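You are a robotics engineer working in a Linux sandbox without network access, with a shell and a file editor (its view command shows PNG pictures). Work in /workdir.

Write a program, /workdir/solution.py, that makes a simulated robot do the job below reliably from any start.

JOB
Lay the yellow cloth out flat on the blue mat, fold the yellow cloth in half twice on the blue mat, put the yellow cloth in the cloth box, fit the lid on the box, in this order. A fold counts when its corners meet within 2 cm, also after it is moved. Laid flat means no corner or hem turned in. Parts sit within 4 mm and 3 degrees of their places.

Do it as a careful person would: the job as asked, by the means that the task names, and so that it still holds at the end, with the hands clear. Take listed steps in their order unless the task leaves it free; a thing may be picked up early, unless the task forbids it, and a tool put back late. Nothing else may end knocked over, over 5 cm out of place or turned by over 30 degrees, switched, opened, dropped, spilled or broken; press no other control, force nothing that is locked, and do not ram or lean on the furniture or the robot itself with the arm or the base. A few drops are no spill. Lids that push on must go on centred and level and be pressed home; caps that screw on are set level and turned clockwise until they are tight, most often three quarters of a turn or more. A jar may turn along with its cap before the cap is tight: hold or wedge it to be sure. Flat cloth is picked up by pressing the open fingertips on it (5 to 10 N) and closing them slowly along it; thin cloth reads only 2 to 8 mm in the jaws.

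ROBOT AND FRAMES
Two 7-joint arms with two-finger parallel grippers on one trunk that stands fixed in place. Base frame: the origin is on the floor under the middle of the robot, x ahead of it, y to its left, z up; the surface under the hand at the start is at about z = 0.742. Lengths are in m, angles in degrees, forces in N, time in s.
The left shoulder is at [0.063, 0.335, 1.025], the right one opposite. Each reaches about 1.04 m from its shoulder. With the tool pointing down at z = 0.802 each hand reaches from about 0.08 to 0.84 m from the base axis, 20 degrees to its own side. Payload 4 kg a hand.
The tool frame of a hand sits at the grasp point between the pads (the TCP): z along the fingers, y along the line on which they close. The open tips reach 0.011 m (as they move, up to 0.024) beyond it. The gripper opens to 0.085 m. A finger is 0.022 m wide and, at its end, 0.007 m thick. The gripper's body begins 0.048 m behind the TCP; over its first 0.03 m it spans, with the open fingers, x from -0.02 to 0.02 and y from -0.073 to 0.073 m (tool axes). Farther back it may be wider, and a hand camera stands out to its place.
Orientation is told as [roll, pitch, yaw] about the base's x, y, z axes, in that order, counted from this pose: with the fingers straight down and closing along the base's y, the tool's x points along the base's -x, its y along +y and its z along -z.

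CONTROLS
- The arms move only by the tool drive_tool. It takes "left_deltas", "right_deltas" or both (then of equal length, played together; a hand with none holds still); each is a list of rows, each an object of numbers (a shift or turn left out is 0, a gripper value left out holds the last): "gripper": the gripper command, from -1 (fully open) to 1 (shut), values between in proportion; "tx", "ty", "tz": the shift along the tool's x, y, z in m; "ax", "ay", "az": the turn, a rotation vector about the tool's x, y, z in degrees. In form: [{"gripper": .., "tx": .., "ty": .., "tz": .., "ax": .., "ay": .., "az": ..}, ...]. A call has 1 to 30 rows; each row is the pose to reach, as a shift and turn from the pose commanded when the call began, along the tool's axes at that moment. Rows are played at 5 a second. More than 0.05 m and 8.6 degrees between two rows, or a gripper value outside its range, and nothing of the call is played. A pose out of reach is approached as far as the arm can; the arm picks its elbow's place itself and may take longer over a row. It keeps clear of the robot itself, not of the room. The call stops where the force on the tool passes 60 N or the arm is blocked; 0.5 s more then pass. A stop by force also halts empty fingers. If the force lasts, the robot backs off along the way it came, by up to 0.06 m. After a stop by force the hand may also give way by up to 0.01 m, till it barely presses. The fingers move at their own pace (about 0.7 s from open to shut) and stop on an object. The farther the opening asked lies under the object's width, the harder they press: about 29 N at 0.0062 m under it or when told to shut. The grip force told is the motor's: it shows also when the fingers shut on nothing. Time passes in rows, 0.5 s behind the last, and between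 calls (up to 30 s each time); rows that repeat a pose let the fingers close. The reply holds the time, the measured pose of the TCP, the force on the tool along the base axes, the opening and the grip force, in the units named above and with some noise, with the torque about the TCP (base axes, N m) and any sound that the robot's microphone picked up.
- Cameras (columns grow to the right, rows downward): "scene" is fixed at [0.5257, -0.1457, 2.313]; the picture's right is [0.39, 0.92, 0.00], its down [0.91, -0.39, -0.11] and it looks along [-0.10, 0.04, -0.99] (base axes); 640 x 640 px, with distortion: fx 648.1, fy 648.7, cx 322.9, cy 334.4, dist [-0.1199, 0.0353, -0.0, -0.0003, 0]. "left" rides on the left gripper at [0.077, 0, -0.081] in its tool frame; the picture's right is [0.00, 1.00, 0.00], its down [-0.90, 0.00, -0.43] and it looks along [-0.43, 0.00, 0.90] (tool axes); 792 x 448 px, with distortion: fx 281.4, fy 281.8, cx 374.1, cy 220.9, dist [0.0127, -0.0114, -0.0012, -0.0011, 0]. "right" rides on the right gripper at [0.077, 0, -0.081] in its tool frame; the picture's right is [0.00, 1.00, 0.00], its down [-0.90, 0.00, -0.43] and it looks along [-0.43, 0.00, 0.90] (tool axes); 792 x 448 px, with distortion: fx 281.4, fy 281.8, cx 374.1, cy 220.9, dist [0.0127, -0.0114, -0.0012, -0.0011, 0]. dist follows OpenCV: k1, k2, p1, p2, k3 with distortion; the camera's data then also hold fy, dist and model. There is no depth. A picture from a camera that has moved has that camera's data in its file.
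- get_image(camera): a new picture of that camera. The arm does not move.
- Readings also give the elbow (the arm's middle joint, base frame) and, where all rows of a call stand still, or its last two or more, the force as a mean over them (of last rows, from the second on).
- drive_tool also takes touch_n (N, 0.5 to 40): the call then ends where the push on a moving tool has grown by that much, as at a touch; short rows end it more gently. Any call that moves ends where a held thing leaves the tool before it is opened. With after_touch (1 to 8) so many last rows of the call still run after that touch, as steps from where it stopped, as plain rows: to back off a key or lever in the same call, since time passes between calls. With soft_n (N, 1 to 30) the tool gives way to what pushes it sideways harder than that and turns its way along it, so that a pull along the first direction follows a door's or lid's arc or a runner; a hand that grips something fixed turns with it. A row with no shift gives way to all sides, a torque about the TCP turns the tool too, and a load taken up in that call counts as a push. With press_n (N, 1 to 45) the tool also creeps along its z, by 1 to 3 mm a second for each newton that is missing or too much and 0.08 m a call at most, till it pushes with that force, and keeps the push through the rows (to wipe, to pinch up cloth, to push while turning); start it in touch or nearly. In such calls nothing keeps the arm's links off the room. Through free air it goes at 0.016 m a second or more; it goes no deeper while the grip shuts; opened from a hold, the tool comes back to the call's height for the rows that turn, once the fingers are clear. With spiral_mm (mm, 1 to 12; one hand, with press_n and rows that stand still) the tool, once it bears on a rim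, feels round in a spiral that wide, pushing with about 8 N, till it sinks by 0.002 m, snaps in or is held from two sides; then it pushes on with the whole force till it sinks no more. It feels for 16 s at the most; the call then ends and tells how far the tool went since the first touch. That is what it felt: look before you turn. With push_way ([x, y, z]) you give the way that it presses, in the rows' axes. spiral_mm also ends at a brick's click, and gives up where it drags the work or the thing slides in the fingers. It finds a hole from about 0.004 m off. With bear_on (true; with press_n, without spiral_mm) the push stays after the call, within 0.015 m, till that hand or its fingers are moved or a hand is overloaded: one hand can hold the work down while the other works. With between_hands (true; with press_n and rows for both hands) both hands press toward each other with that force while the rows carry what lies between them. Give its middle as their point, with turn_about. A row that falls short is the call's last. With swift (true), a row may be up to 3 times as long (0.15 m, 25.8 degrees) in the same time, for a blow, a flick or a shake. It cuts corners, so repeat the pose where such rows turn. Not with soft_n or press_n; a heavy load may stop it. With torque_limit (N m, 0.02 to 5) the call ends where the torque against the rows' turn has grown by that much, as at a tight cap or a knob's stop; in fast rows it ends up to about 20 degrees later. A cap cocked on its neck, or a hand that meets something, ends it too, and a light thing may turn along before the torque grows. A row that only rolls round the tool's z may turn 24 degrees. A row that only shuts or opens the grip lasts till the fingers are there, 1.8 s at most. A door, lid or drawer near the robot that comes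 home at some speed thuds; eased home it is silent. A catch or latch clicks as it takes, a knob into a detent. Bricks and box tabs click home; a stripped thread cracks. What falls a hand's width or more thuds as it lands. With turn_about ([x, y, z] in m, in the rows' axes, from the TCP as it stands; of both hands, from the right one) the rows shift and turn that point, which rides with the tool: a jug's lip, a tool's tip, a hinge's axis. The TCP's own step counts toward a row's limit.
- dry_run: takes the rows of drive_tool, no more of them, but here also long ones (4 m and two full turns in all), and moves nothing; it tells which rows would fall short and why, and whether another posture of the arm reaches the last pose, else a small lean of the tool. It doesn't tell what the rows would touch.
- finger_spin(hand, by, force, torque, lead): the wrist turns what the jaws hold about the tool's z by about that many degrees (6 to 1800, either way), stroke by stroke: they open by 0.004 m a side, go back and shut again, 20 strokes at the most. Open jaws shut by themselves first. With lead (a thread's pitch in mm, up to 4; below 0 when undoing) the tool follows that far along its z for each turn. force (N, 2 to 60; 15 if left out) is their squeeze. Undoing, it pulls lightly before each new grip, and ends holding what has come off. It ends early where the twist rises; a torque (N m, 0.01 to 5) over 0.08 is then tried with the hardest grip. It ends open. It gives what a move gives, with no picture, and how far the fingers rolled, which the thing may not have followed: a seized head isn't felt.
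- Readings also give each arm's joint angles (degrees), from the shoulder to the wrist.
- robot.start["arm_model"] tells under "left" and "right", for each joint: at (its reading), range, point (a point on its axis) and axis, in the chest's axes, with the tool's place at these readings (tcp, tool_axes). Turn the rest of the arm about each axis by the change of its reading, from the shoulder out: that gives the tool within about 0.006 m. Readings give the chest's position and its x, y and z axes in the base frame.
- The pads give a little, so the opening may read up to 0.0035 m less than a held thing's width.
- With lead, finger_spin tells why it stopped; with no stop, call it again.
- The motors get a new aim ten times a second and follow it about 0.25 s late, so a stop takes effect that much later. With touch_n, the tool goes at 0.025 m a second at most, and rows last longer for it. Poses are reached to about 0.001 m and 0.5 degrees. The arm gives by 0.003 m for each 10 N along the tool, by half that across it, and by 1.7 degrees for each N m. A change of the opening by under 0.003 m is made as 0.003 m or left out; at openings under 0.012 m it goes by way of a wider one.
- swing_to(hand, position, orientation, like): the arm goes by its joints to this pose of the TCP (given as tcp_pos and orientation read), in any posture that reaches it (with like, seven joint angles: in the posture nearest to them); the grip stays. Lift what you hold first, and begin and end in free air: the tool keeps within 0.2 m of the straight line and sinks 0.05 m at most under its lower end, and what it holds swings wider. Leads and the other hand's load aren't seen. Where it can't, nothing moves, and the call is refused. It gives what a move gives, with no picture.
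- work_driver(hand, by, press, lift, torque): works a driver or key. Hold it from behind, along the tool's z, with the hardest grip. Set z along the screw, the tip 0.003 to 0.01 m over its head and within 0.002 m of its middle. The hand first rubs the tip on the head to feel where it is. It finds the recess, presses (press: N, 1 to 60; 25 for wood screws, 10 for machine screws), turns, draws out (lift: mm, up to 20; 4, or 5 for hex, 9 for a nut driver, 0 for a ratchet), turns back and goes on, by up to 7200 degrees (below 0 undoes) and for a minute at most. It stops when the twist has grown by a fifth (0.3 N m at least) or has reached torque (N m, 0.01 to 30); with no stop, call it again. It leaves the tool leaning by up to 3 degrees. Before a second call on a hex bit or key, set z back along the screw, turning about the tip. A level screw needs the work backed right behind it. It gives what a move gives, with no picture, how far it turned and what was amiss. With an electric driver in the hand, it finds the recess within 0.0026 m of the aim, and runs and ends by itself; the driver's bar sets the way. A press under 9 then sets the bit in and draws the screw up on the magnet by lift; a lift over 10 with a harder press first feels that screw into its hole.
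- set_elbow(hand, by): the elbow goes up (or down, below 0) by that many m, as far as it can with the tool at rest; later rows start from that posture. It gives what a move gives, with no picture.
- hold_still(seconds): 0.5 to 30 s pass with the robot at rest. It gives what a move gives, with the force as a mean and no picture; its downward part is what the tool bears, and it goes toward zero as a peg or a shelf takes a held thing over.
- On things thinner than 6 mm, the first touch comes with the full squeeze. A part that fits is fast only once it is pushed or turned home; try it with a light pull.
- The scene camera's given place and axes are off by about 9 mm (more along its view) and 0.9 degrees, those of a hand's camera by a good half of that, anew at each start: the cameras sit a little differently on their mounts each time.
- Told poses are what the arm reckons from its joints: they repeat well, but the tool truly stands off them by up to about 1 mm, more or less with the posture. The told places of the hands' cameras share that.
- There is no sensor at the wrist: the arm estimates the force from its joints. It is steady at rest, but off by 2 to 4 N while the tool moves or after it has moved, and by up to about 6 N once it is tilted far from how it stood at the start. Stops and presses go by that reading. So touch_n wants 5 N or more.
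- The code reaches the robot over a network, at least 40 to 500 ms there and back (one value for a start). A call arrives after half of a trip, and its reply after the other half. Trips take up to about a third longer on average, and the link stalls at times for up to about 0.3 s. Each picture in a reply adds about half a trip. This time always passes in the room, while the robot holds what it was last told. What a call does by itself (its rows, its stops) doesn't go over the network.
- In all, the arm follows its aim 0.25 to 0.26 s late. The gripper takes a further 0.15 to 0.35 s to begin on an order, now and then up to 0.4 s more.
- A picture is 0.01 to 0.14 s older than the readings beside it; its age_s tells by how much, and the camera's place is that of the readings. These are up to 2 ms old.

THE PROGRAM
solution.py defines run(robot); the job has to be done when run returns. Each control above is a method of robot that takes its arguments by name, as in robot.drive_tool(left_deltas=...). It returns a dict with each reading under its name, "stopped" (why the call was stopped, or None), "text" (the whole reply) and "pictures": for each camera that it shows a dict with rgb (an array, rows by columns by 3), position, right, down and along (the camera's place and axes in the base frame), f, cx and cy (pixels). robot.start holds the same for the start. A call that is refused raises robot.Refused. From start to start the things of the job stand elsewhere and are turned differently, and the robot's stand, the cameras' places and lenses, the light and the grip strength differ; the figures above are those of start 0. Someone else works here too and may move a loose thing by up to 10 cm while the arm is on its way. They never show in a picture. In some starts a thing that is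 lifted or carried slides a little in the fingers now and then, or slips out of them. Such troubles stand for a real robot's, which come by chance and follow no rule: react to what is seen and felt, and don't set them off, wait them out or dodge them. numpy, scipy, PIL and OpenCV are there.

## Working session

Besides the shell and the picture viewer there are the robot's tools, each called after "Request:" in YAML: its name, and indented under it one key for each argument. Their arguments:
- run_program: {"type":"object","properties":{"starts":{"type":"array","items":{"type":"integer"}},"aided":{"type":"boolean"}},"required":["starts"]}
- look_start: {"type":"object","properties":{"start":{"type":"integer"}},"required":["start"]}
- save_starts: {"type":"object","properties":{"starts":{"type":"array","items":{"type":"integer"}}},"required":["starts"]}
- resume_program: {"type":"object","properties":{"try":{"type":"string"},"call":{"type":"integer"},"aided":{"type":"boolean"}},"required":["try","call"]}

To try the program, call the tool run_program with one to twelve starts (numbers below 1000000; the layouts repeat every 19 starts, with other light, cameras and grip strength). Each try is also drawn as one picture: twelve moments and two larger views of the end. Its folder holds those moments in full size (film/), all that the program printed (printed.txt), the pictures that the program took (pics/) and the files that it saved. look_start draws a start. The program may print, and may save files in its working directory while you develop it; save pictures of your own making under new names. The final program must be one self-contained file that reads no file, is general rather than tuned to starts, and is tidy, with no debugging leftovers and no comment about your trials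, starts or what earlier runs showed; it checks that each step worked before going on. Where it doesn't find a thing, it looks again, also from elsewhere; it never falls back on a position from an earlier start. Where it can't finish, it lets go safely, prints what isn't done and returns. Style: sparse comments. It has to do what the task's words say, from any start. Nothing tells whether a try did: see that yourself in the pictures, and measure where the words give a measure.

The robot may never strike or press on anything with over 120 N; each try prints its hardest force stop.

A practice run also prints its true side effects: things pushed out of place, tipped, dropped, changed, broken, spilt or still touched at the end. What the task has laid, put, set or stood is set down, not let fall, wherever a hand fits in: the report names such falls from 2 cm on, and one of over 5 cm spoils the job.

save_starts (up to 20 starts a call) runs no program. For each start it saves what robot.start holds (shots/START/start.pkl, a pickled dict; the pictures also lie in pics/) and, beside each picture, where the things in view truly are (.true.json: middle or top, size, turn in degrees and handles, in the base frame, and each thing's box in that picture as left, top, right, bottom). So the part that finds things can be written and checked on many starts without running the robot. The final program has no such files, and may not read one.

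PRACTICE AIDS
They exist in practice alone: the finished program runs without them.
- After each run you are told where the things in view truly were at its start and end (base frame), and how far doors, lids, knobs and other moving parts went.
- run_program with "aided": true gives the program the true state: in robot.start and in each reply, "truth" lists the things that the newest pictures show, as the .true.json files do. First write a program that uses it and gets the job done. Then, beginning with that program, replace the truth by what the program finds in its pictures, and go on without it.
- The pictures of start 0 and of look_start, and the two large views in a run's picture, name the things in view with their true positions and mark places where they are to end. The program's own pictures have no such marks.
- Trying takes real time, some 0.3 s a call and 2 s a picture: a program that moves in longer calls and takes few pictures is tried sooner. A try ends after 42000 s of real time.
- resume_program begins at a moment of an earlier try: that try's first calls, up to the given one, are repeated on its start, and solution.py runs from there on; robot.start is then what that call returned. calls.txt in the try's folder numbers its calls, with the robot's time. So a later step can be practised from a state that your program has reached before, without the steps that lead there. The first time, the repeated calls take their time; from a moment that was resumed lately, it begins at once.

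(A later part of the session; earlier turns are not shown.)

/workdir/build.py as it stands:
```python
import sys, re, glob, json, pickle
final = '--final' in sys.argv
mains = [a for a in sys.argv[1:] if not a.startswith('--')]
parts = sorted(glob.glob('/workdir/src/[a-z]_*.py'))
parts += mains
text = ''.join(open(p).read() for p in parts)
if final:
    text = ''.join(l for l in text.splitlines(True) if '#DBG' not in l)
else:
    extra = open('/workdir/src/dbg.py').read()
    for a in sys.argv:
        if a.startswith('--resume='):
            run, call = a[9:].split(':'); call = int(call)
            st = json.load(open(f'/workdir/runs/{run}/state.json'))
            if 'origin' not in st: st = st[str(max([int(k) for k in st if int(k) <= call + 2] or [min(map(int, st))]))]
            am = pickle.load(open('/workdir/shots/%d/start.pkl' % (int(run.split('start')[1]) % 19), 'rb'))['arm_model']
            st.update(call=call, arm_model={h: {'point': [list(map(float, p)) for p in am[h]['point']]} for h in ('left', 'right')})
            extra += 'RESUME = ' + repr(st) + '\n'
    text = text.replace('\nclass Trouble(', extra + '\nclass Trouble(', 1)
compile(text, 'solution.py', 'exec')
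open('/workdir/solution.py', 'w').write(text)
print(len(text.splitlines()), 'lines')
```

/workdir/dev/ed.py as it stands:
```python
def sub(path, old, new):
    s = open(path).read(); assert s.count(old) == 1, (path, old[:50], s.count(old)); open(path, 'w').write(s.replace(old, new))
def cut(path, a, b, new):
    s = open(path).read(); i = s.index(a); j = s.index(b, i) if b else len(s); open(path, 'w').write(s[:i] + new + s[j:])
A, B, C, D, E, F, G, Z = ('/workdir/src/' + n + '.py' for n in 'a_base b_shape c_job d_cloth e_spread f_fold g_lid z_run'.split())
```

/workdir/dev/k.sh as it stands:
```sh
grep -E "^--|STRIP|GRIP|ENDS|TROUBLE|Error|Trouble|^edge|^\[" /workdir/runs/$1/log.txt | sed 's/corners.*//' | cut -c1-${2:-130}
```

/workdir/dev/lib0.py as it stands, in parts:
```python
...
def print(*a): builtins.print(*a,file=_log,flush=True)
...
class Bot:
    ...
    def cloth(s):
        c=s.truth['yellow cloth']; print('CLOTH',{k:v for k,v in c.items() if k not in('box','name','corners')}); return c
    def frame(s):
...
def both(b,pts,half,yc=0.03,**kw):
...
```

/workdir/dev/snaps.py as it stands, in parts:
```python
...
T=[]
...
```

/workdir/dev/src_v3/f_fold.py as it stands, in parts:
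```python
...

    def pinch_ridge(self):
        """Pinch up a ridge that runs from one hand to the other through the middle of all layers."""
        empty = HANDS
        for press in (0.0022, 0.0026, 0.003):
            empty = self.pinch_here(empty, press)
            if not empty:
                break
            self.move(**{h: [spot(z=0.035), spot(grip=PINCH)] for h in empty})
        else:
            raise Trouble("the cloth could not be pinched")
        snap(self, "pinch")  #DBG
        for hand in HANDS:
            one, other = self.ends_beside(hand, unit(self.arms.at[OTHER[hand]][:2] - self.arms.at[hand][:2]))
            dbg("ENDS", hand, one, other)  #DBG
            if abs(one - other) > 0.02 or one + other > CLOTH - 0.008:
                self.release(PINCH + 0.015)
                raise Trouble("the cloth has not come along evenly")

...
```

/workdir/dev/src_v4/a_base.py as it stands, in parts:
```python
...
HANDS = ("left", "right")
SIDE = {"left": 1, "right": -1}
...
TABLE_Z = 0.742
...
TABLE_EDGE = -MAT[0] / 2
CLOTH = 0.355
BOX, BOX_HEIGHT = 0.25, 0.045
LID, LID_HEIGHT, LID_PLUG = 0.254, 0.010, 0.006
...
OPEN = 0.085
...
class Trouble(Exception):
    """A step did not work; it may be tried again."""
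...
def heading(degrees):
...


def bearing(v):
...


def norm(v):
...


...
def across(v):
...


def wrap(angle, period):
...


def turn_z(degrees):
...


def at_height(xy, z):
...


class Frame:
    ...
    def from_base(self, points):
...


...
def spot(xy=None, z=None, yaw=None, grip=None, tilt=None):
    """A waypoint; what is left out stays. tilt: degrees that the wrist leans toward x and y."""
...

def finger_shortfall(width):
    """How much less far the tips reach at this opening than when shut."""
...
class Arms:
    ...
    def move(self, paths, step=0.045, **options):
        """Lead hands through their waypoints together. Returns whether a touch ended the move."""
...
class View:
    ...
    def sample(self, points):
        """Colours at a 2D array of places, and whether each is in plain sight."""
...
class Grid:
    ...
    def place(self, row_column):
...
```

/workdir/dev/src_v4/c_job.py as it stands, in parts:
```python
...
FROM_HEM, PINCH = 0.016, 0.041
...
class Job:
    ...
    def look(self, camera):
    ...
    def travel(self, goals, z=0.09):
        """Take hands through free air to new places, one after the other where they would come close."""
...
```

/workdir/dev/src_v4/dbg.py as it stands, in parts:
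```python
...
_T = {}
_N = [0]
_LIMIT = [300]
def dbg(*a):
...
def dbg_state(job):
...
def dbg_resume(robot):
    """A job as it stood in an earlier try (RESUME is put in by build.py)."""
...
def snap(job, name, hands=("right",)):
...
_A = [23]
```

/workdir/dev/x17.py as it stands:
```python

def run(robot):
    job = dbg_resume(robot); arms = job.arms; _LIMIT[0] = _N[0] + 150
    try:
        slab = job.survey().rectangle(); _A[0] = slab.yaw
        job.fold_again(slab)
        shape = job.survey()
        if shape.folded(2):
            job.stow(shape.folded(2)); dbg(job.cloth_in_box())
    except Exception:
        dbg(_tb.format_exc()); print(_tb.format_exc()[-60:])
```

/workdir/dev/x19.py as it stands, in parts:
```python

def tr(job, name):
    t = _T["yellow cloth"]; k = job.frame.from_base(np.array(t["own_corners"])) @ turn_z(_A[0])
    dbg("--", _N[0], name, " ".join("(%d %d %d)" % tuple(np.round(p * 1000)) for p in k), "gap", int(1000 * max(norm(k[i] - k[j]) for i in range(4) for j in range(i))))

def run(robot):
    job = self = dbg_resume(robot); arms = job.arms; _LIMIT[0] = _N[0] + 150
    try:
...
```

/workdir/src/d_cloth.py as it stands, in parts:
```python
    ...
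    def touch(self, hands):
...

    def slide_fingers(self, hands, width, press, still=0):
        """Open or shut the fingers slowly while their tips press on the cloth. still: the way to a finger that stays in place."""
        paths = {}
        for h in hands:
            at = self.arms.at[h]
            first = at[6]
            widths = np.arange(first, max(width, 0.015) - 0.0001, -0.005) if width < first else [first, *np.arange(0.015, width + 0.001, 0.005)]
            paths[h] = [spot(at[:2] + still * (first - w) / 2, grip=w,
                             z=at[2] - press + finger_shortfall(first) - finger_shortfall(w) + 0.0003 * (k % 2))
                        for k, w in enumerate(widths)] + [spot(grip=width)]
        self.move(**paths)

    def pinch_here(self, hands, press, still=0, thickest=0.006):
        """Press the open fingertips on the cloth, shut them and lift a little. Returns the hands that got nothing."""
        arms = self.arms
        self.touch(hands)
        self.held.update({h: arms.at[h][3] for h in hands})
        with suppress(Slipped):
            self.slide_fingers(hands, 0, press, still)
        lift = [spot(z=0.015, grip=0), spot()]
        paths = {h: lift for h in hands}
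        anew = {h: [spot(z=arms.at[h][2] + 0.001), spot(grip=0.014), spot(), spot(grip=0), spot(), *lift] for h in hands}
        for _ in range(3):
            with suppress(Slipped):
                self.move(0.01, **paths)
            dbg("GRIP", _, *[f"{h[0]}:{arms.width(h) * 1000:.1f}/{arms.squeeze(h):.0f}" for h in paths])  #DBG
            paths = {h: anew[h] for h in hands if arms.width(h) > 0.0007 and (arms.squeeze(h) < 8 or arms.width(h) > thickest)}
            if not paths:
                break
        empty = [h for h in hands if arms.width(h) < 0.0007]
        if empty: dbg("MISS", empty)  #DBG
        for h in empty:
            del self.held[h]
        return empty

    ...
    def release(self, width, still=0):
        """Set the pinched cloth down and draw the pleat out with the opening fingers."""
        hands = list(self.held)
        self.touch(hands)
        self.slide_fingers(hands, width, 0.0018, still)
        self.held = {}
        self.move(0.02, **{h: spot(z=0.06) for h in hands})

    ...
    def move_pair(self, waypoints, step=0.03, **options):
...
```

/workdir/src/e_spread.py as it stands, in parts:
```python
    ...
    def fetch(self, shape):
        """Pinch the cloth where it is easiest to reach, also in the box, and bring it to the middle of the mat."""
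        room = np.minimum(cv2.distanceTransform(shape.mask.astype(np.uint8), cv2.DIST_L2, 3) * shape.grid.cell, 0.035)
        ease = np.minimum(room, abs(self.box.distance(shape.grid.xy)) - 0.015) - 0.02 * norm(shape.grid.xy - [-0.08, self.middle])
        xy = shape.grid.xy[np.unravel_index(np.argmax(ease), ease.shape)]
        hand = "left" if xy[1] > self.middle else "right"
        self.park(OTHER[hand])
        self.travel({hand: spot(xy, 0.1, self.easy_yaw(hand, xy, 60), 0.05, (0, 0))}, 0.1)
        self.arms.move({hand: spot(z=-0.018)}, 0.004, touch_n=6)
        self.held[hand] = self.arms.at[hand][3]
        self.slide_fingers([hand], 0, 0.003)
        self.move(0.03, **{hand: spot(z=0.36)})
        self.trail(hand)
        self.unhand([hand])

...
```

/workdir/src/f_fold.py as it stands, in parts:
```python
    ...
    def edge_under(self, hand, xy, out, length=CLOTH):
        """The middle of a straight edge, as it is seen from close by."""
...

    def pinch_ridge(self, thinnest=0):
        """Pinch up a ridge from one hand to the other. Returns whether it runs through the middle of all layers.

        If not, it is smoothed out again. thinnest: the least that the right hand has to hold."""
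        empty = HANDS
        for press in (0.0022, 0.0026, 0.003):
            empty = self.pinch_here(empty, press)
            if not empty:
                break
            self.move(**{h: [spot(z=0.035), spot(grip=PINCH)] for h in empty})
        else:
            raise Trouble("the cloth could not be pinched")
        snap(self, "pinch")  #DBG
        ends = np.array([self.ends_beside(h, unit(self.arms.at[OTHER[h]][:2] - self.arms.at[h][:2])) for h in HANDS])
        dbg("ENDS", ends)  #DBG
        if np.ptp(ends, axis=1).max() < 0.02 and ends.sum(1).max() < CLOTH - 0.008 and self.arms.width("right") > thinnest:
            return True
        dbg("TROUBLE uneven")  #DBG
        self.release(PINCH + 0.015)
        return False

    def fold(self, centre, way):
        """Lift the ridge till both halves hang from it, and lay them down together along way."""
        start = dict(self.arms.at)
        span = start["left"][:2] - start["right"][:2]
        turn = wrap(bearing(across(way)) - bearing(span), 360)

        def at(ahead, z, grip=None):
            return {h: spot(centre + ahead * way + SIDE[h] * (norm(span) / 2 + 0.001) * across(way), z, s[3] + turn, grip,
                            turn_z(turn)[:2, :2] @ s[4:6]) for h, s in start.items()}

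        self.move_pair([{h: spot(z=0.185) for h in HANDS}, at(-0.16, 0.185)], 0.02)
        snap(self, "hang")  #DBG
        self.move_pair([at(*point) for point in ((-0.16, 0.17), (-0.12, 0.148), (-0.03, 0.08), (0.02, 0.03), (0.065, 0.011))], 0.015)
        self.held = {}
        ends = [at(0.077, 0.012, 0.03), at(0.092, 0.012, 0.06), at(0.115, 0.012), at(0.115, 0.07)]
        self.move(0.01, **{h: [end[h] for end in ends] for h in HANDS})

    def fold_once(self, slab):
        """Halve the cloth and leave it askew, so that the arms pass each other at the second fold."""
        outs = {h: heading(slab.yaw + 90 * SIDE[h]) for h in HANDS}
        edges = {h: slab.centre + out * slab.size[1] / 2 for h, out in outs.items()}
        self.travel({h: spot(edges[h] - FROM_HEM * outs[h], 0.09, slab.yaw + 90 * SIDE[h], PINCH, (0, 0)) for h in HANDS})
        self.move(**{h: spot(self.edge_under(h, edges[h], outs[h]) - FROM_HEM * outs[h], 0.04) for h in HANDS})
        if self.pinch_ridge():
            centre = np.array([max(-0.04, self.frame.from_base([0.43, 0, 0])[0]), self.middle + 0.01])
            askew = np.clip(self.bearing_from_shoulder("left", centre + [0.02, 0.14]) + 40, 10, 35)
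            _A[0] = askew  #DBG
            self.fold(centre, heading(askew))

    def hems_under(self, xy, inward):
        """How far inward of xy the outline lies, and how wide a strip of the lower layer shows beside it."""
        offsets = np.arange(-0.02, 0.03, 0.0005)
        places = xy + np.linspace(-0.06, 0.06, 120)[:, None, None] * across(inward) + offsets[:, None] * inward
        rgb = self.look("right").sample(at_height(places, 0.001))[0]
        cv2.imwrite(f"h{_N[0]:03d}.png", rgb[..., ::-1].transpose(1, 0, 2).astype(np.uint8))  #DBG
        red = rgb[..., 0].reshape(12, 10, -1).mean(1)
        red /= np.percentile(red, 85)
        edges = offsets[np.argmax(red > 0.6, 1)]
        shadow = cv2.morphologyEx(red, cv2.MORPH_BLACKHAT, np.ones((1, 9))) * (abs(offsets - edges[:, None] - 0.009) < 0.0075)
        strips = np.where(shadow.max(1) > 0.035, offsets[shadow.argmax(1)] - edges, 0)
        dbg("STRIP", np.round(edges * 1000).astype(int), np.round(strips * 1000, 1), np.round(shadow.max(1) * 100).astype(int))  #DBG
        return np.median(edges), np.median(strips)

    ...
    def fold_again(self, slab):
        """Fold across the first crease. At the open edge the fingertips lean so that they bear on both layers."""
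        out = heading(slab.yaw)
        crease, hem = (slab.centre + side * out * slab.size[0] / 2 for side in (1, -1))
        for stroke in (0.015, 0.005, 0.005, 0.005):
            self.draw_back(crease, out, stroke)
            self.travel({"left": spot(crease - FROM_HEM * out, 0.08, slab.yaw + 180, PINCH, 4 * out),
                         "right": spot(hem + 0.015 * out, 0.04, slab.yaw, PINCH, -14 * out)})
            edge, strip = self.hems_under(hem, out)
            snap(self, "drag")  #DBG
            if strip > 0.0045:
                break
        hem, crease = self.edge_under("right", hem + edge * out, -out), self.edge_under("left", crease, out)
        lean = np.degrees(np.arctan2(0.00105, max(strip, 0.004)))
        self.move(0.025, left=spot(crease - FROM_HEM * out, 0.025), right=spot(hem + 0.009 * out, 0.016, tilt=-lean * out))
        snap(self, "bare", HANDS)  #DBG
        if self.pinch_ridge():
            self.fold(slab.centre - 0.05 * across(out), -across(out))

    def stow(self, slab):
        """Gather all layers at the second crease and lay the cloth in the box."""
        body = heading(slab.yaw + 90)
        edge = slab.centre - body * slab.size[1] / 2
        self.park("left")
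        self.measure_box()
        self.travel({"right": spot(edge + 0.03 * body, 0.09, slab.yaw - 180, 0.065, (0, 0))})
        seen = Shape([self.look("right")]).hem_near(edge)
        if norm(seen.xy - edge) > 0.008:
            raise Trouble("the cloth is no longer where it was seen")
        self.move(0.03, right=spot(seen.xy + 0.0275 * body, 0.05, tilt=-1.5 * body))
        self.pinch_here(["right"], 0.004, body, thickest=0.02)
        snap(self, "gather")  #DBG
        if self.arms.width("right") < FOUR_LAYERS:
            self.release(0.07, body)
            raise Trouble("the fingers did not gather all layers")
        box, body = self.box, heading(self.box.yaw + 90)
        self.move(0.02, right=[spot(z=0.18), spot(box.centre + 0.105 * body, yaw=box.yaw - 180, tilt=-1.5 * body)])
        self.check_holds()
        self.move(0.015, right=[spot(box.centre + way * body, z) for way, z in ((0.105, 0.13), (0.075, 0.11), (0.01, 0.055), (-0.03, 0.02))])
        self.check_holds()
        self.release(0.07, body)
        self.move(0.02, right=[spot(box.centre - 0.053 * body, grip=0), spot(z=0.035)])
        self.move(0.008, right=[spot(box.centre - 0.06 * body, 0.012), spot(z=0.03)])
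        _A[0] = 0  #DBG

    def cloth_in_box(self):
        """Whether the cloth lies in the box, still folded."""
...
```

```bash
cd /workdir; bash dev/k.sh 047_start12 200; cat > /tmp/p.py <<'E'
SIGN = -1; LEAN = dict(left=0, right=1)
PATH = [(-0.18, 0.168, 45), (-0.16, 0.154, 45), (-0.12, 0.14, 45), (-0.06, 0.105, 45), (0.0, 0.06, 45), (0.065, 0.014, 45)]
E
python3 build.py dev/x19.py /tmp/p.py --resume=045_start12:163
```

```text
-- 165 hang (-83 -45 23) (-85 -64 32) (-78 -30 27) (-80 -44 24) top 202 gaps [2, 14, 15, 21, 22, 35]
-- 166 (-0.17, 0.168, 0) (-82 -52 5) (-84 -69 15) (-78 -36 9) (-79 -51 6) gap 34
-- 167 (-0.13, 0.156, 0) (-84 -46 1) (-82 -46 2) (-75 -1 1) (-82 -43 3) gap 46
-- 168 (-0.09, 0.145, 0) (-84 -25 1) (-84 -25 1) (-84 -2 1) (-80 -22 1) gap 22
-- 169 (-0.03, 0.122, 0) (-86 7 1) (-86 5 2) (-86 23 1) (-82 10 1) gap 17
-- 170 (0.01, 0.09, 0) (-86 13 1) (-84 11 2) (-85 27 1) (-82 16 1) gap 15
-- 171 (0.05, 0.05, 0) (-83 21 1) (-82 22 2) (-84 33 1) (-80 24 1) gap 11
-- 172 (0.095, 0.011, 0) (-84 50 1) (-82 52 2) (-84 62 1) (-80 54 1) gap 11
-- 173 free (-85 57 1) (-83 58 2) (-85 69 1) (-82 61 1) gap 12
[176] survey cover 0.252 rect 0.179x0.181 yaw 31 misfit 0.006 
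1527 lines
```

Request:
resume_program:
  try: "045_start12"
  call: 163
  aided: true

```text
start 12: the program ran to its end; ended at 342 s after 12 calls; force stops 0; side effects: none; picture: runs/048_start12/film.png
truly, at the start (base frame, m): yellow cloth middle [0.636, 0.013, 0.762], its own corners [[0.592, 0.039, 0.743], [0.527, -0.019, 0.751], [0.628, -0.054, 0.743], [0.736, 0.151, 0.743]], 27% lying open; blue mat top [0.575, 0.044, 0.742], turned 178.0 degrees; cloth box top [0.514, -0.298, 0.746], turned -92.0 degrees; box lid middle [0.633, 0.344, 0.761], turned 72.0 degrees; cloth box middle [0.514, -0.298, 0.764], turned -92.0 degrees
truly, at the end (base frame, m): yellow cloth middle [0.572, 0.061, 0.745], its own corners [[0.459, 0.1, 0.743], [0.461, 0.092, 0.743], [0.456, 0.098, 0.749], [0.456, 0.1, 0.743]], 27% lying open; blue mat top [0.575, 0.044, 0.742], turned 178.0 degrees; cloth box top [0.514, -0.298, 0.746], turned -92.0 degrees; box lid middle [0.513, 0.473, 0.761], turned 87.0 degrees; cloth box middle [0.514, -0.298, 0.764], turned -92.0 degrees
```

```bash
cd /workdir; bash dev/k.sh 048_start12 200
```

```text
-- 165 hang (-85 196 23) (-85 173 33) (-78 214 26) (-82 197 23) top 202 gaps [2, 17, 18, 25, 26, 42]
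-- 166 (-0.18, 0.168, 45) (-81 198 3) (-78 192 7) (-85 215 13) (-82 199 6) gap 25
-- 167 (-0.16, 0.154, 45) (-81 192 1) (-80 180 1) (-86 203 1) (-82 195 1) gap 23
-- 168 (-0.12, 0.14, 45) (-81 189 1) (-82 175 1) (-85 196 2) (-82 191 1) gap 20
-- 169 (-0.06, 0.105, 45) (-80 176 1) (-82 165 1) (-84 178 6) (-82 178 1) gap 13
-- 170 (0.0, 0.06, 45) (-80 152 1) (-81 143 1) (-83 153 7) (-81 153 1) gap 11
-- 171 (0.065, 0.014, 45) (-74 111 1) (-77 102 1) (-76 111 7) (-76 112 1) gap 10
-- 172 free (-73 104 1) (-76 96 1) (-77 104 7) (-76 106 1) gap 9
[175] survey cover 0.254 rect 0.178x0.183 yaw 30 misfit 0.007 
```

```bash
cd /workdir && grep -E "^ +#(13[0-3]|13[89]|14[01]|14[6-9]) " runs/045_start12/log.txt | sed 's/ q \[[^]]*\]//' | cut -c1-150;  grep -E "^ +#(13[3-9]) " runs/044_start12/log.txt | sed 's/ q \[[^]]*\]//' | cut -c1-150; python3 - <<'E'
import cv2,glob,numpy as np
fs=['/workdir/runs/045_start12/m128_survey.jpg']+sorted(glob.glob('/workdir/runs/045_start12/m15*edge.jpg'))
ims=[cv2.imread(f) for f in fs]
cv2.imwrite('/tmp/a.png',np.vstack([ims[0],np.hstack(ims[1:3])]))
E
```

```text
    #130 t=244.0 l [-0.0638, 0.1788, 0.0136] err 0.0020 yaw 122 F [1.2, 1.1, 2.3] w 0.0505 0.0 
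    #130 t=244.0 r [0.0637, -0.0265, 0.0134] err 0.0007 yaw -58 F [0.9, -0.4, -0.2] w 0.0508 0.1 
    #131 t=246.0 l [-0.0628, 0.179, -0.0023] err 0.0158 yaw 122 F [-1.0, -1.6, 3.7] w 0.0505 0.6 stopped in row 6 (left hand): the force on the tool c
    #132 t=248.1 r [0.0641, -0.026, -0.0036] err 0.0144 yaw -58 F [-0.1, 0.6, 1.0] w 0.0508 0.2 stopped in row 6 (right hand): the force on the tool c
    #133 t=249.8 l [-0.0567, 0.1811, -0.0001] err 0.0025 yaw 122 F [-3.0, -1.8, 3.3] w 0.0332 1.1 
    #133 t=249.8 r [0.07, -0.0224, -0.0016] err 0.0016 yaw -58 F [-1.6, -1.3, 3.1] w 0.0335 0.1 
    #138 t=265.2 l [-0.0621, 0.1768, 0.0139] err 0.0007 yaw 122 F [0.5, -1.7, 2.0] w 0.0508 0.1 
    #138 t=265.2 r [0.0637, -0.0266, 0.0131] err 0.0010 yaw -58 F [0.1, 0.0, 0.1] w 0.0487 0.0 
    #139 t=267.1 l [-0.0623, 0.1773, -0.0025] err 0.0155 yaw 122 F [-2.2, 0.5, 4.6] w 0.0508 0.4 stopped in row 6 (left hand): the force on the tool c
    #140 t=269.2 r [0.0639, -0.0263, -0.0034] err 0.0146 yaw -58 F [0.1, 0.1, 0.9] w 0.0487 0.8 stopped in row 7 (right hand): the force on the tool c
    #141 t=271.2 l [-0.0593, 0.1786, -0.0015] err 0.0020 yaw 122 F [-0.8, 1.0, 6.3] w 0.045 0.0 
    #141 t=271.2 r [0.0649, -0.0258, -0.0028] err 0.0019 yaw -58 F [-1.4, -0.9, 2.8] w 0.0443 1.3 
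    #146 t=286.5 l [-0.0621, 0.1773, 0.0136] err 0.0007 yaw 122 F [-1.3, -0.6, 1.7] w 0.0508 0.1 
    #146 t=286.5 r [0.0635, -0.0267, 0.0139] err 0.0006 yaw -58 F [-0.5, 1.1, -0.7] w 0.0499 0.0 
    #147 t=288.5 l [-0.0618, 0.1779, -0.0017] err 0.0163 yaw 122 F [-1.0, 1.4, 3.6] w 0.0468 0.8 stopped in row 6 (left hand): the force on the tool c
    #148 t=290.5 r [0.0635, -0.0264, -0.0036] err 0.0144 yaw -58 F [0.3, 0.9, 0.3] w 0.0499 0.4 stopped in row 6 (right hand): the force on the tool c
    #149 t=292.3 l [-0.06, 0.1791, -0.0016] err 0.0010 yaw 122 F [-0.5, -0.7, 6.9] w 0.044 1.0 
    #149 t=292.3 r [0.0656, -0.0252, -0.003] err 0.0015 yaw -58 F [-0.7, 1.0, 4.3] w 0.044 0.2 
    #133 t=246.6 l [-0.0003, 0.0762, 0.0137] err 0.0014 yaw 122 F [-0.4, 0.3, 1.7] w 0.0505 0.0 
    #134 t=248.6 l [0.0009, 0.0765, -0.0024] err 0.0157 yaw 122 F [0.5, 1.4, 2.0] w 0.0505 0.6 stopped in row 6 (left hand): the force on the tool cha
    #135 t=250.3 l [0.0038, 0.0774, -0.0013] err 0.0025 yaw 122 F [-2.8, -0.9, 4.7] w 0.0409 0.6 
    #138 t=252.9 l [0.0077, 0.0799, 0.0] err 0.0028 yaw 122 F [-2.2, -0.6, 5.6] w 0.0307 0.0 
```

View /tmp/a.png

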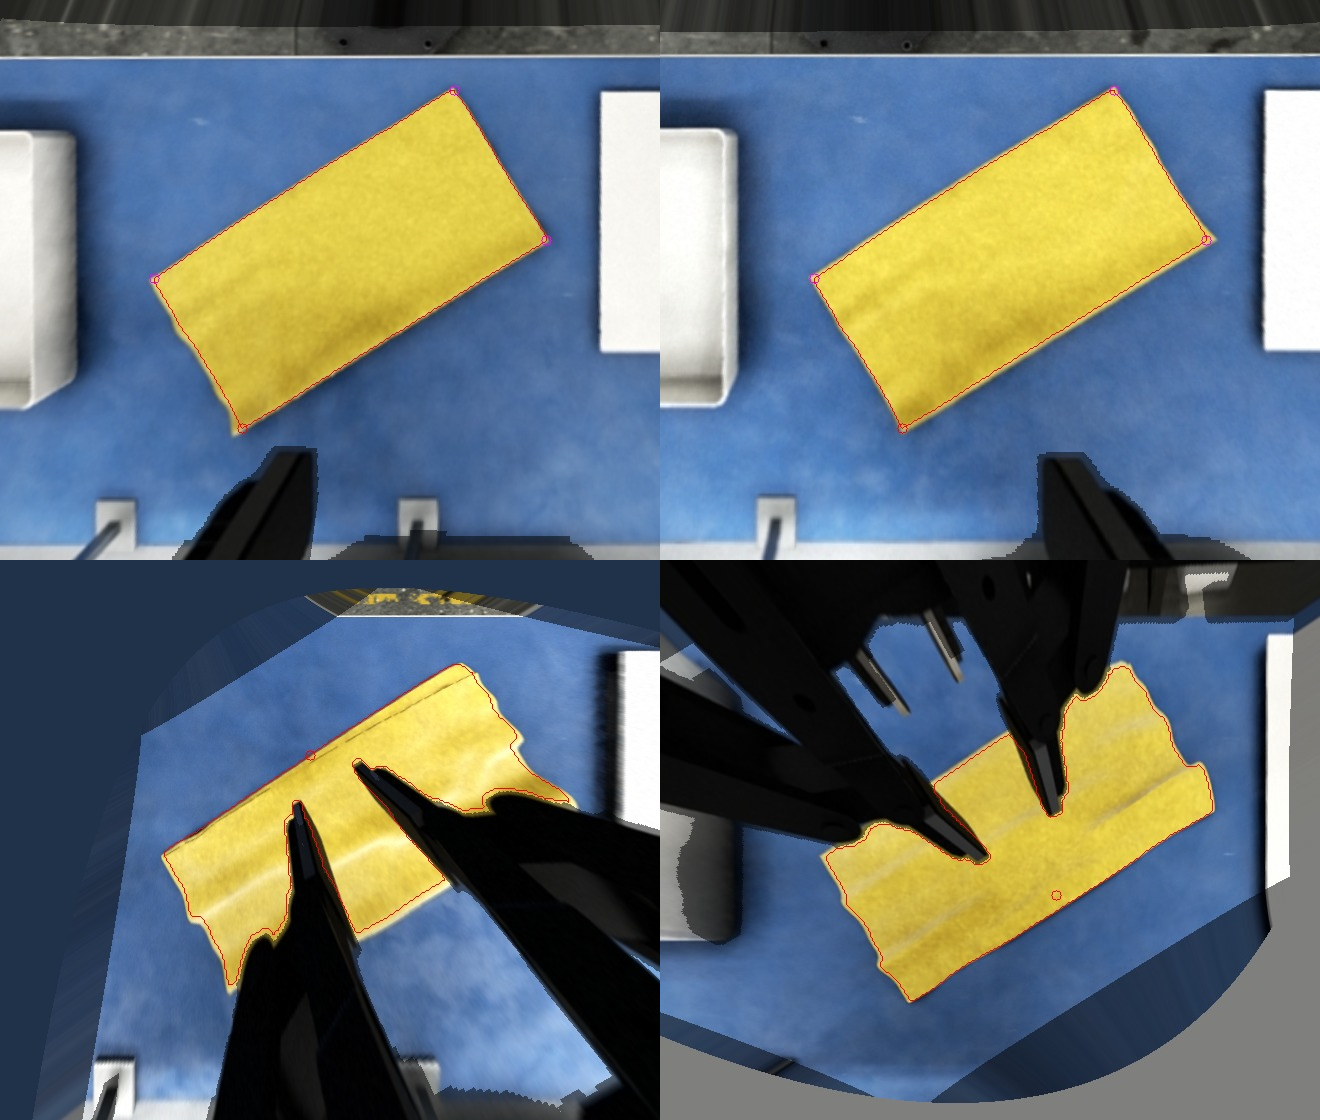

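```bash
cd /workdir && python3 - <<'E'
import sys; sys.path.insert(0,'dev')
from ed import *
cut(F,"    def fold(self","    def fold_once",'''    def fold(self, centre, way, lean=0):
        """Lift the ridge till both halves hang from it, and lay them down together along way.

        lean: of the right hand. It eases the bend under the fingers, which would shift the layers against each other."""
        start = dict(self.arms.at)
        span = start["left"][:2] - start["right"][:2]
        turn = wrap(bearing(across(way)) - bearing(span), 360)

        def at(ahead, z, grip=None, share=1.0):
            return {h: spot(centre + ahead * way + SIDE[h] * (norm(span) / 2 + 0.001) * across(way), z, s[3] + turn, grip,
                            turn_z(turn)[:2, :2] @ s[4:6] + (h == "right") * share * lean * way) for h, s in start.items()}

        self.move_pair([{h: spot(z=0.185) for h in HANDS}, at(-0.16, 0.185)], 0.02)
        snap(self, "hang")  #DBG
        self.move_pair([at(*point) for point in ((-0.16, 0.17), (-0.12, 0.148), (-0.03, 0.08), (0.02, 0.035), (0.065, 0.012))], 0.015)
        self.held = {}
        ends = [at(0.077, 0.012 + lean / 8000, 0.03, 0.8), at(0.092, 0.012, 0.06, 0), at(0.115, 0.012, None, 0), at(0.115, 0.07, None, 0)]
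        self.move(0.01, **{h: [end[h] for end in ends] for h in HANDS})

''')
cut(F,"    def hems_under","    def stow(",'''    def strip_under(self, xy, inward):
        """The middle of the open edge, and how much of the lower layer shows at its right end, its middle and its left end."""
        offsets = np.arange(-0.02, 0.04, 0.0005)
        places = xy + np.linspace(-0.15, 0.15, 300)[:, None, None] * across(inward) + offsets[:, None] * inward
        rgb = self.look("right").sample(at_height(places, 0.001))[0]
        cv2.imwrite(f"h{_N[0]:03d}.png", rgb[..., ::-1].transpose(1, 0, 2).astype(np.uint8))  #DBG
        red = rgb[..., 0].reshape(30, 10, -1).mean(1)
        red /= np.percentile(red, 85, axis=1, keepdims=True)
        edges = offsets[np.argmax(red > 0.7, 1)]
        if abs(np.median(edges) - 0.01) > 0.02:
            raise Trouble("the cloth is no longer where it was seen")
        shadow = cv2.morphologyEx(red, cv2.MORPH_BLACKHAT, np.ones((1, 9))) * (abs(offsets - edges[:, None] - 0.01) < 0.0085)
        strips = np.ma.masked_where(shadow.max(1) < 0.04, offsets[shadow.argmax(1)] - edges).reshape(3, 10)
        dbg("STRIP", np.round(edges[::7] * 1000).astype(int), np.round(strips.filled(0).ravel() * 1000).astype(int), int(100 * np.median(shadow.max(1))))  #DBG
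        return xy + np.median(edges[10:20]) * inward, np.where(strips.count(1) > 3, np.ma.median(strips, 1), 0)

    def draw_back(self, crease, out, strokes):
        """Each hand pins the crease with one finger and draws the upper layer toward it with the other."""
        self.travel({h: spot(crease - 0.042 * out + 0.12 * SIDE[h] * across(out), 0.05, bearing(out) + 90 * SIDE[h], 0.055, (0, 0)) for h in HANDS}, 0.05)
        self.touch(HANDS)
        self.slide_fingers({h: 0.055 - strokes[h] for h in HANDS}, 0.0025, out)

    def fold_again(self, slab):
        """Fold across the first crease. At the open edge a strip of the lower layer is bared, so that leaning fingertips bear on both."""
        out = heading(slab.yaw)
        hem, strokes = slab.centre - out * slab.size[0] / 2, None
        for _ in range(6):
            if strokes:
                self.draw_back(hem + slab.size[0] * out, out, strokes)
            self.travel({"left": spot(hem + (CLOTH / 2 - FROM_HEM) * out, 0.08, slab.yaw + 180, PINCH, 4 * out),
                         "right": spot(hem + 0.02 * out, 0.05, slab.yaw, PINCH, -14 * out)}, 0.05)
            hem, (right, strip, left) = self.strip_under(hem, out)
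            snap(self, "drag")  #DBG
            if strip > 0.0045:
                break
            strokes = {h: 1.4 * max(0.008 - width, 0) if width or strokes else 0.02 for h, width in zip(HANDS, (left, right))}
        hem, crease = self.edge_under("right", hem, -out), self.edge_under("left", hem + CLOTH / 2 * out, out)
        lean = np.degrees(np.arctan2(LAYER, max(strip, 0.004)))
        self.move(0.025, left=spot(crease - FROM_HEM * out, 0.025), right=spot(hem + 0.009 * out, 0.016, tilt=-lean * out))
        if self.pinch_ridge():
            self.fold((hem + crease) / 2 - 0.01 * across(out), -across(out), 45)

''')
sub(F,'''    def pinch_ridge(self, thinnest=0):
        """Pinch up a ridge from one hand to the other. Returns whether it runs through the middle of all layers.

        If not, it is smoothed out again. thinnest: the least that the right hand has to hold."""''','''    def pinch_ridge(self):
        """Pinch up a ridge from one hand to the other. Returns whether it runs through the middle of all layers; if not, smooths it out."""''')
sub(F,'ends.sum(1).max() < CLOTH - 0.008 and self.arms.width("right") > thinnest:','all(CLOTH - ends.sum(1) > [0.006, 0.018]):')
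sub(A,"CLOTH = 0.355\n","CLOTH, LAYER = 0.355, 0.00105\n")
cut(D,"    def slide_fingers","    def pinch_here",'''    def slide_fingers(self, widths, press, still=0):
        """Open or shut the fingers slowly while their tips press on the cloth. still: the way to a finger that stays in place."""
        paths = {}
        for h, width in widths.items():
            at = self.arms.at[h]
            first, last = max(at[6], 0.015), max(width, 0.015)
            steps = [0] * int(at[6] == 0) + list(np.linspace(first, last, 1 + round(abs(last - first) / 0.005)))
            paths[h] = [spot(at[:2] + still * (at[6] - w) / 2, grip=w,
                             z=at[2] - press + finger_shortfall(at[6]) - finger_shortfall(w) + 0.0003 * (k % 2))
                        for k, w in enumerate(steps)] + [spot(grip=width)]
        self.move(**paths)

''')
sub(D,"self.slide_fingers(hands, 0, press, still)","self.slide_fingers(dict.fromkeys(hands, 0), press, still)")
sub(D,"self.slide_fingers(hands, width, 0.0018, still)","self.slide_fingers(dict.fromkeys(hands, width), 0.0018, still)")
sub(E,"self.slide_fingers([hand], 0, 0.003)","self.slide_fingers({hand: 0}, 0.003)")
E
grep -h ENDS runs/040_*/log.txt | head -40 | tr '\n' ' '; python3 build.py dev/x17.py --resume=040_start12:125
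```

```text
ENDS [[0.165, 0.158], [0.156, 0.16]] ENDS [[0.167, 0.164], [0.174, 0.174]] ENDS [[0.179, 0.176], [0.163, 0.159]] ENDS [[0.163, 0.172], [0.161, 0.163]] ENDS [[0.162, 0.159], [0.155, 0.158]] ENDS [[0.168, 0.172], [0.168, 0.166]] ENDS [[0.172, 0.161], [0.17, 0.166]] ENDS [[0.165, 0.166], [0.158, 0.158]] ENDS [[0.158, 0.157], [0.161, 0.157]] ENDS [[0.163, 0.154], [0.161, 0.161]] ENDS [[0.165, 0.162], [0.157, 0.161]] ENDS [[0.167, 0.166], [0.176, 0.17]] ENDS [[0.154, 0.154], [0.156, 0.159]] ENDS [[0.144, 0.143], [0.12, 0.148]] ENDS [[0.144, 0.14], [0.12, 0.164]] ENDS [[0.165, 0.163], [0.159, 0.164]] ENDS [[0.169, 0.168], [0.173, 0.174]] ENDS [[0.163, 0.159], [0.173, 0.174]] ENDS [[0.165, 0.163], [0.171, 0.174]] ENDS [[0.157, 0.152], [0.167, 0.171]] ENDS [[0.165, 0.165], [0.162, 0.163]] ENDS [[0.165, 0.168], [0.173, 0.168]] ENDS [[0.171, 0.172], [0.162, 0.162]] ENDS [[0.167, 0.161], [0.156, 0.16]] ENDS [[0.169, 0.166], [0.176, 0.176]] ENDS [[0.156, 0.153], [0.165, 0.168]] ENDS [[0.153, 0.163], [0.169, 0.165]] ENDS [[0.153, 0.169], [0.154, 0.149]] ENDS [[0.164, 0.163], [0.16, 0.161]] 1516 lines
```

Request:
resume_program:
  try: "040_start12"
  call: 125
  aided: true

```text
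start 12: the program ran to its end; ended at 421 s after 79 calls; force stops 0; side effects: none; picture: runs/049_start12/film.png
truly, at the start (base frame, m): yellow cloth middle [0.636, 0.013, 0.762], its own corners [[0.592, 0.039, 0.743], [0.527, -0.019, 0.751], [0.628, -0.054, 0.743], [0.736, 0.151, 0.743]], 27% lying open; blue mat top [0.575, 0.044, 0.742], turned 178.0 degrees; cloth box top [0.514, -0.298, 0.746], turned -92.0 degrees; box lid middle [0.633, 0.344, 0.761], turned 72.0 degrees; cloth box middle [0.514, -0.298, 0.764], turned -92.0 degrees
truly, at the end (base frame, m): yellow cloth middle [0.51, -0.287, 0.75], its own corners [[0.431, -0.192, 0.748], [0.427, -0.198, 0.747], [0.443, -0.2, 0.754], [0.439, -0.192, 0.748]], 26% lying open; blue mat top [0.575, 0.044, 0.742], turned 178.0 degrees; cloth box top [0.514, -0.298, 0.746], turned -92.0 degrees; box lid middle [0.513, 0.473, 0.761], turned 87.0 degrees; cloth box middle [0.514, -0.298, 0.764], turned -92.0 degrees; flanged steel tube middle [0.567, 0.696, 0.77], turned -92.0 degrees; short steel stub middle [0.487, 0.694, 0.758], turned -92.0 degrees; small copper blank middle [0.67, 0.674, 0.77], turned -2.0 degrees; flanged steel tube middle [0.5, 0.769, 0.77], turned -92.0 degrees; bronze bellows middle [0.58, 0.771, 0.777], turned -92.0 degrees; small copper blank middle [0.672, 0.717, 0.77], turned -2.0 degrees; large steel blank middle [0.674, 0.761, 0.777], turned -2.0 degrees
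```

```bash
cd /workdir; bash dev/k.sh 049_start12 200; grep "TRUE cloth \[" runs/049_start12/log.txt | cut -c1-200; python3 dev/snaps.py 049_start12 0 792 170 400 0.75
```

```text
[128] survey cover 0.511 rect 0.181x0.359 yaw 32 misfit 0.007 
STRIP [3, 0, -1, -1, 1] [0, 0, 0, 0, 0, 0, 0, 0, 0, 0, 0, 0, 0, 0, 0, 0, 0, 0, 0, 0, 0, 0, 0, 0, 0, 0, 0, 0, 0, 0] 0
-- 131 drag (-90 -115 1) (-97 -116 1) (-99 242 3) (-88 242 1) top 16 gaps [7, 11]
STRIP [19, 18, 18, 18, 19] [6, 5, 4, 3, 3, 3, 3, 4, 3, 2, 3, 2, 2, 2, 2, 2, 2, 2, 2, 2, 0, 3, 3, 3, 3, 4, 4, 3, 3, 3] 14
-- 139 drag (-80 -115 1) (-76 -114 2) (-80 240 3) (-79 241 1) top 12 gaps [2, 4]
STRIP [7, 6, 5, 4, 5] [5, 5, 0, 0, 3, 0, 3, 3, 3, 3, 4, 0, 4, 4, 3, 0, 0, 0, 4, 4, 4, 0, 4, 5, 6, 5, 6, 5, 5, 5] 7
-- 147 drag (-76 -115 1) (-72 -114 2) (-74 241 4) (-76 241 1) top 13 gaps [4, 4]
STRIP [8, 5, 3, 2, 1] [5, 4, 4, 4, 4, 0, 3, 4, 3, 3, 0, 4, 4, 4, 4, 0, 4, 5, 5, 5, 5, 0, 5, 6, 6, 7, 7, 7, 7, 7] 11
-- 155 drag (-70 -116 1) (-67 -115 2) (-71 240 4) (-75 240 1) top 14 gaps [3, 5]
STRIP [8, 4, 1, 0, -1] [8, 7, 6, 6, 6, 6, 6, 6, 6, 6, 6, 6, 6, 6, 6, 5, 6, 5, 5, 5, 6, 0, 0, 6, 7, 7, 0, 7, 7, 7] 9
-- 163 drag (-67 -118 1) (-61 -117 2) (-71 239 5) (-76 239 1) top 14 gaps [5, 6]
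edge right [0.0004, 0.1785, -0.1788]
edge left [0.0003, 0.1863, -0.1819]
GRIP 0 l:1.5/30 r:2.8/31
-- 172 pinch (-72 -97 1) (-65 -95 2) (-75 223 5) (-80 222 1) top 32 gaps [6, 7]
ENDS [[0.166, 0.173], [0.16, 0.159]]
-- 176 hang (-65 213 21) (-58 202 23) (-59 230 29) (-54 212 22) top 200 gaps [11, 11, 13, 19, 19, 28]
[181] survey cover 0.252 rect 0.180x0.181 yaw 32 misfit 0.009 
GRIP 0 r:9.6/28
-- 192 gather (-67 142 2) (-60 140 1) (-65 139 7) (-62 145 2) top 45 gaps [4, 5, 6, 7, 7, 7]
[203] boxed cover 0.256 rect 0.184x0.182 yaw -1 misfit 0.017 
-- 204 boxed (-132 -244 6) (-136 -250 5) (-120 -251 12) (-124 -243 6) top 28 gaps [7, 8, 10, 13, 15, 17]
  TRUE cloth [[-0.016, -0.145, 0.001], [-0.021, -0.15, 0.001], [-0.212, 0.153, 0.003], [-0.202, 0.159, 0.001]] open 0.51 top 0.016 gaps [7, 11]
  TRUE cloth [[-0.132, 0.086, 0.001], [-0.125, 0.087, 0.001], [-0.131, 0.086, 0.006], [-0.129, 0.089, 0.002]] open 0.26 top 0.017 gaps [4, 4, 5, 5, 7, 7]
  TRUE cloth [[-0.132, -0.244, 0.006], [-0.136, -0.25, 0.005], [-0.12, -0.251, 0.012], [-0.124, -0.243, 0.006]] open 0.26 top 0.028 gaps [7, 8, 10, 13, 15, 17]
```

```bash
cd /workdir && python3 - <<'E'
import sys; sys.path.insert(0,'dev')
from ed import *
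cut(F,"    def strip_under","        hem, crease = self.edge_under",'''    def strip_under(self, xy, inward):
        """The open edge near xy, and how wide a strip of the lower layer shows there."""
        offsets = np.arange(-0.02, 0.045, 0.0005)
        places = xy + np.linspace(-0.06, 0.06, 120)[:, None, None] * across(inward) + offsets[:, None] * inward
        red = self.look("right").sample(at_height(places, 0.001))[0][..., 0].reshape(12, 10, -1).mean(1)
        red /= np.percentile(red, 85, axis=1, keepdims=True) + 1
        edges = offsets[np.argmax(red > 0.7, 1)]
        if abs(np.median(edges) - 0.01) > 0.02:
            raise Trouble("the cloth is no longer where it was seen")
        shadow = cv2.morphologyEx(red, cv2.MORPH_BLACKHAT, np.ones((1, 9))) * (abs(offsets - edges[:, None] - 0.01) < 0.0085)
        strips = (offsets[shadow.argmax(1)] - edges)[shadow.max(1) > 0.04]
        dbg("STRIP", np.round(edges[::5] * 1000).astype(int), np.round(strips * 1000).astype(int), int(100 * np.median(shadow.max(1))))  #DBG
        return xy + np.median(edges) * inward, np.median(strips) if len(strips) > 3 else 0.0

    def draw_back(self, creases, out, stroke):
        """Hands pin the crease with one finger and draw the upper layer toward it with the other."""
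        self.travel({h: spot(xy - 0.042 * out, 0.05, bearing(out) + 90 * SIDE[h], 0.055, (0, 0)) for h, xy in creases.items()}, 0.05)
        self.touch(list(creases))
        self.slide_fingers(dict.fromkeys(creases, 0.055 - stroke), 0.0025, out)

    def fold_again(self, slab):
        """Fold across the first crease. At the open edge a strip of the lower layer is bared, so that leaning fingertips bear on both."""
        out = heading(slab.yaw)
        hem = slab.centre - out * slab.size[0] / 2
        for attempt in range(6):
            self.travel({"right": spot(hem + 0.02 * out, 0.05, slab.yaw, PINCH, -14 * out)}, 0.05)
            hem, strip = self.strip_under(hem, out)
            tr(self, "drag")  #DBG
            crease = hem + slab.size[0] * out
            if strip > 0.005:
                break
            if attempt or strip:
                self.draw_back({"left": crease}, out, 0.0085 - strip)
            else:
                self.draw_back({h: crease + 0.12 * SIDE[h] * across(out) for h in HANDS}, out, 0.02)
        self.travel({"left": spot(crease - FROM_HEM * out, 0.08, slab.yaw + 180, PINCH, 4 * out)}, 0.05)
''')
sub(F,'self.edge_under("left", hem + CLOTH / 2 * out, out)','self.edge_under("left", crease, out)')
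open('/workdir/src/dbg.py','a').write('''def tr(job, name):
    dbg_state(job); t = _T.get("yellow cloth")
    if t is None: return
    k = job.frame.from_base(np.array(t["own_corners"])) @ turn_z(_A[0])
    dbg("--", _N[0], name, " ".join("(%d %d %d)" % tuple(np.round(p * 1000)) for p in k), "top %d" % (1000 * (t["top_z"] - TABLE_Z)), "gaps", [int(1000 * d) for d in sorted(norm(k[i] - k[j]) for i in range(4) for j in range(i)) if d < 0.12][-2:])
''')
E
cat > dev/x20.py <<'E'

def run(robot):
    job = self = dbg_resume(robot); arms = job.arms; _LIMIT[0] = _N[0] + 150
    try:
        _A[0] = 0; tr(job, "start")
        box, body = self.box, heading(self.box.yaw + 90)
        if LOOK: job.travel({"left": spot((-0.05, 0.12), 0.12, -20, OPEN, (0, 55))})
        for way, z, *more in PATH:
            self.move(0.015, right=spot(None if way is None else box.centre + way * body, z, None if way is None else box.yaw - 180, tilt=-(more[0] if more else 1.5) * body))
            snap(job, f"{way}_{z}", ("left",)) if LOOK else tr(job, f"{way} {z}")
        self.release(0.07, body); tr(job, "released")
        job.cloth_in_box()
    except Exception:
        dbg(_tb.format_exc()); print(_tb.format_exc()[-60:])
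E
cat > /tmp/p.py <<'E'
LOOK = 1
PATH = [(None, 0.09), (None, 0.18), (0.105, 0.18), (0.105, 0.13), (0.075, 0.11), (0.01, 0.055), (-0.03, 0.02)]
E
python3 build.py dev/x20.py /tmp/p.py --resume=049_start12:192
```

```text
1526 lines
```

Request:
resume_program:
  try: "049_start12"
  call: 192
  aided: true

```text
start 12: the program ran to its end; ended at 428 s after 23 calls; force stops 0; side effects: none; picture: runs/050_start12/film.png
truly, at the start (base frame, m): yellow cloth middle [0.636, 0.013, 0.762], its own corners [[0.592, 0.039, 0.743], [0.527, -0.019, 0.751], [0.628, -0.054, 0.743], [0.736, 0.151, 0.743]], 27% lying open; blue mat top [0.575, 0.044, 0.742], turned 178.0 degrees; cloth box top [0.514, -0.298, 0.746], turned -92.0 degrees; box lid middle [0.633, 0.344, 0.761], turned 72.0 degrees; cloth box middle [0.514, -0.298, 0.764], turned -92.0 degrees
truly, at the end (base frame, m): yellow cloth middle [0.509, -0.286, 0.751], its own corners [[0.433, -0.191, 0.748], [0.427, -0.197, 0.747], [0.441, -0.2, 0.754], [0.438, -0.192, 0.748]], 25% lying open; blue mat top [0.575, 0.044, 0.742], turned 178.0 degrees; cloth box top [0.514, -0.298, 0.746], turned -92.0 degrees; box lid middle [0.513, 0.473, 0.761], turned 87.0 degrees; cloth box middle [0.514, -0.298, 0.764], turned -92.0 degrees
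```

```bash
cd /workdir; bash dev/k.sh 050_start12 200; python3 dev/snaps.py 050_start12 0 792 0 448 0.6
```

```text
-- 192 start (-132 86 2) (-125 87 1) (-129 84 7) (-129 90 2) top 45 gaps [7, 7]
-- 195 None_0.09 (-107 54 2) (-102 57 1) (-101 41 4) (-104 57 2) top 121 gaps [2, 4, 5, 14, 16, 16]
-- 197 None_0.18 (-57 14 34) (-46 16 30) (-73 36 60) (-57 16 39) top 210 gaps [5, 11, 14, 33, 37, 45]
-- 199 0.105_0.18 (-100 -216 33) (-94 -214 31) (-117 -192 63) (-100 -216 37) top 211 gaps [4, 7, 9, 39, 41, 45]
-- 201 0.105_0.13 (-72 -221 1) (-69 -221 1) (-80 -191 4) (-69 -212 1) top 159 gaps [3, 9, 9, 23, 30, 31]
-- 203 0.075_0.11 (-63 -212 1) (-68 -212 3) (-72 -188 6) (-62 -204 1) top 139 gaps [5, 8, 9, 19, 24, 26]
-- 205 0.01_0.055 (-127 -224 19) (-131 -227 5) (-124 -226 23) (-125 -224 24) top 85 gaps [2, 5, 5, 14, 19, 20]
-- 207 -0.03_0.02 (-129 -239 6) (-135 -246 5) (-119 -247 12) (-124 -238 6) top 51 gaps [4, 9, 11, 13, 14, 17]
-- 211 released (-130 -243 6) (-136 -249 5) (-122 -251 12) (-125 -243 6) top 31 gaps [13, 15]
[214] boxed cover 0.251 rect 0.183x0.181 yaw -1 misfit 0.017 
-- 215 boxed (-130 -243 6) (-136 -249 5) (-122 -251 12) (-125 -243 6) top 31 gaps [5, 8, 10, 12, 13, 15]
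```

View /tmp/a.png

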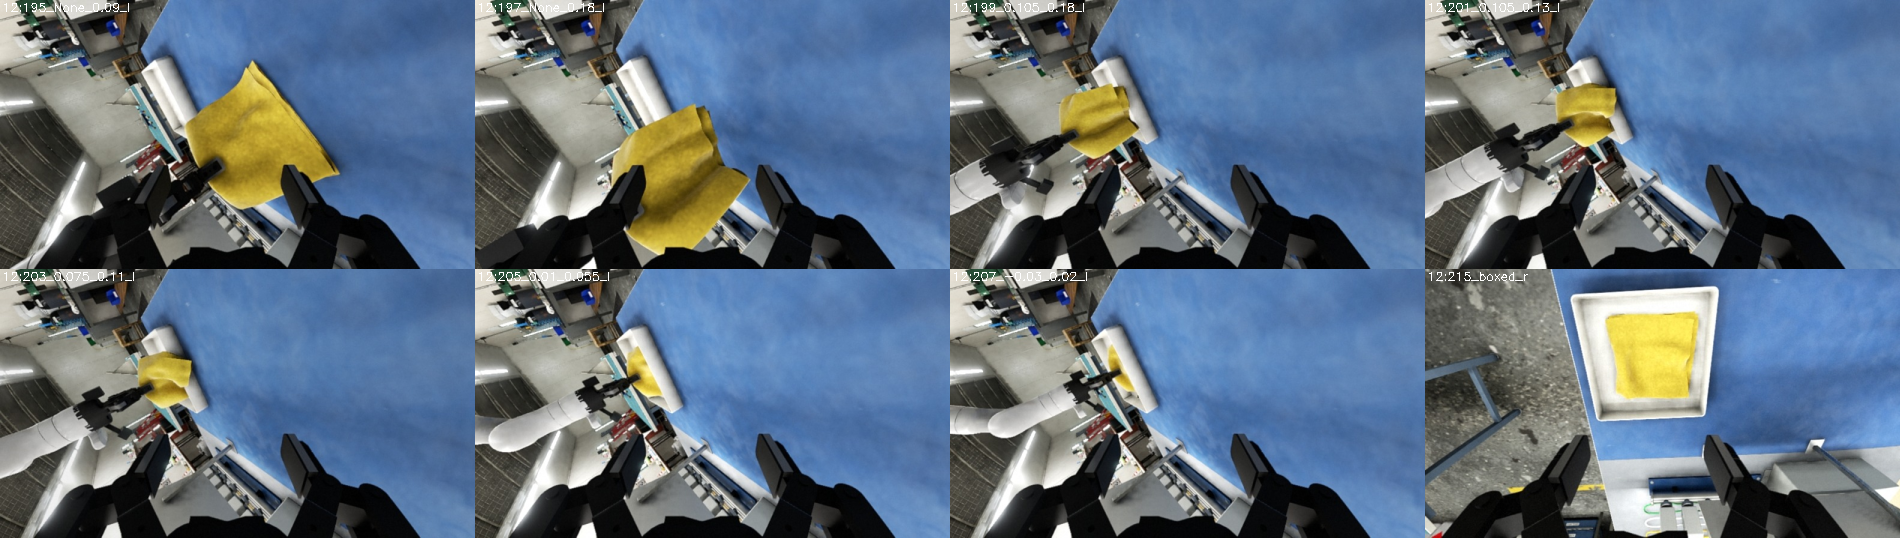

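```bash
cd /workdir && cat > /tmp/p.py <<'E'
LOOK = 1
PATH = [(None, 0.035), (0.19, 0.035), (0.15, 0.08), (0.1, 0.08), (0.06, 0.07), (0.01, 0.055), (-0.035, 0.02)]
E
python3 build.py dev/x20.py /tmp/p.py --resume=049_start12:192
```

```text
1526 lines
```

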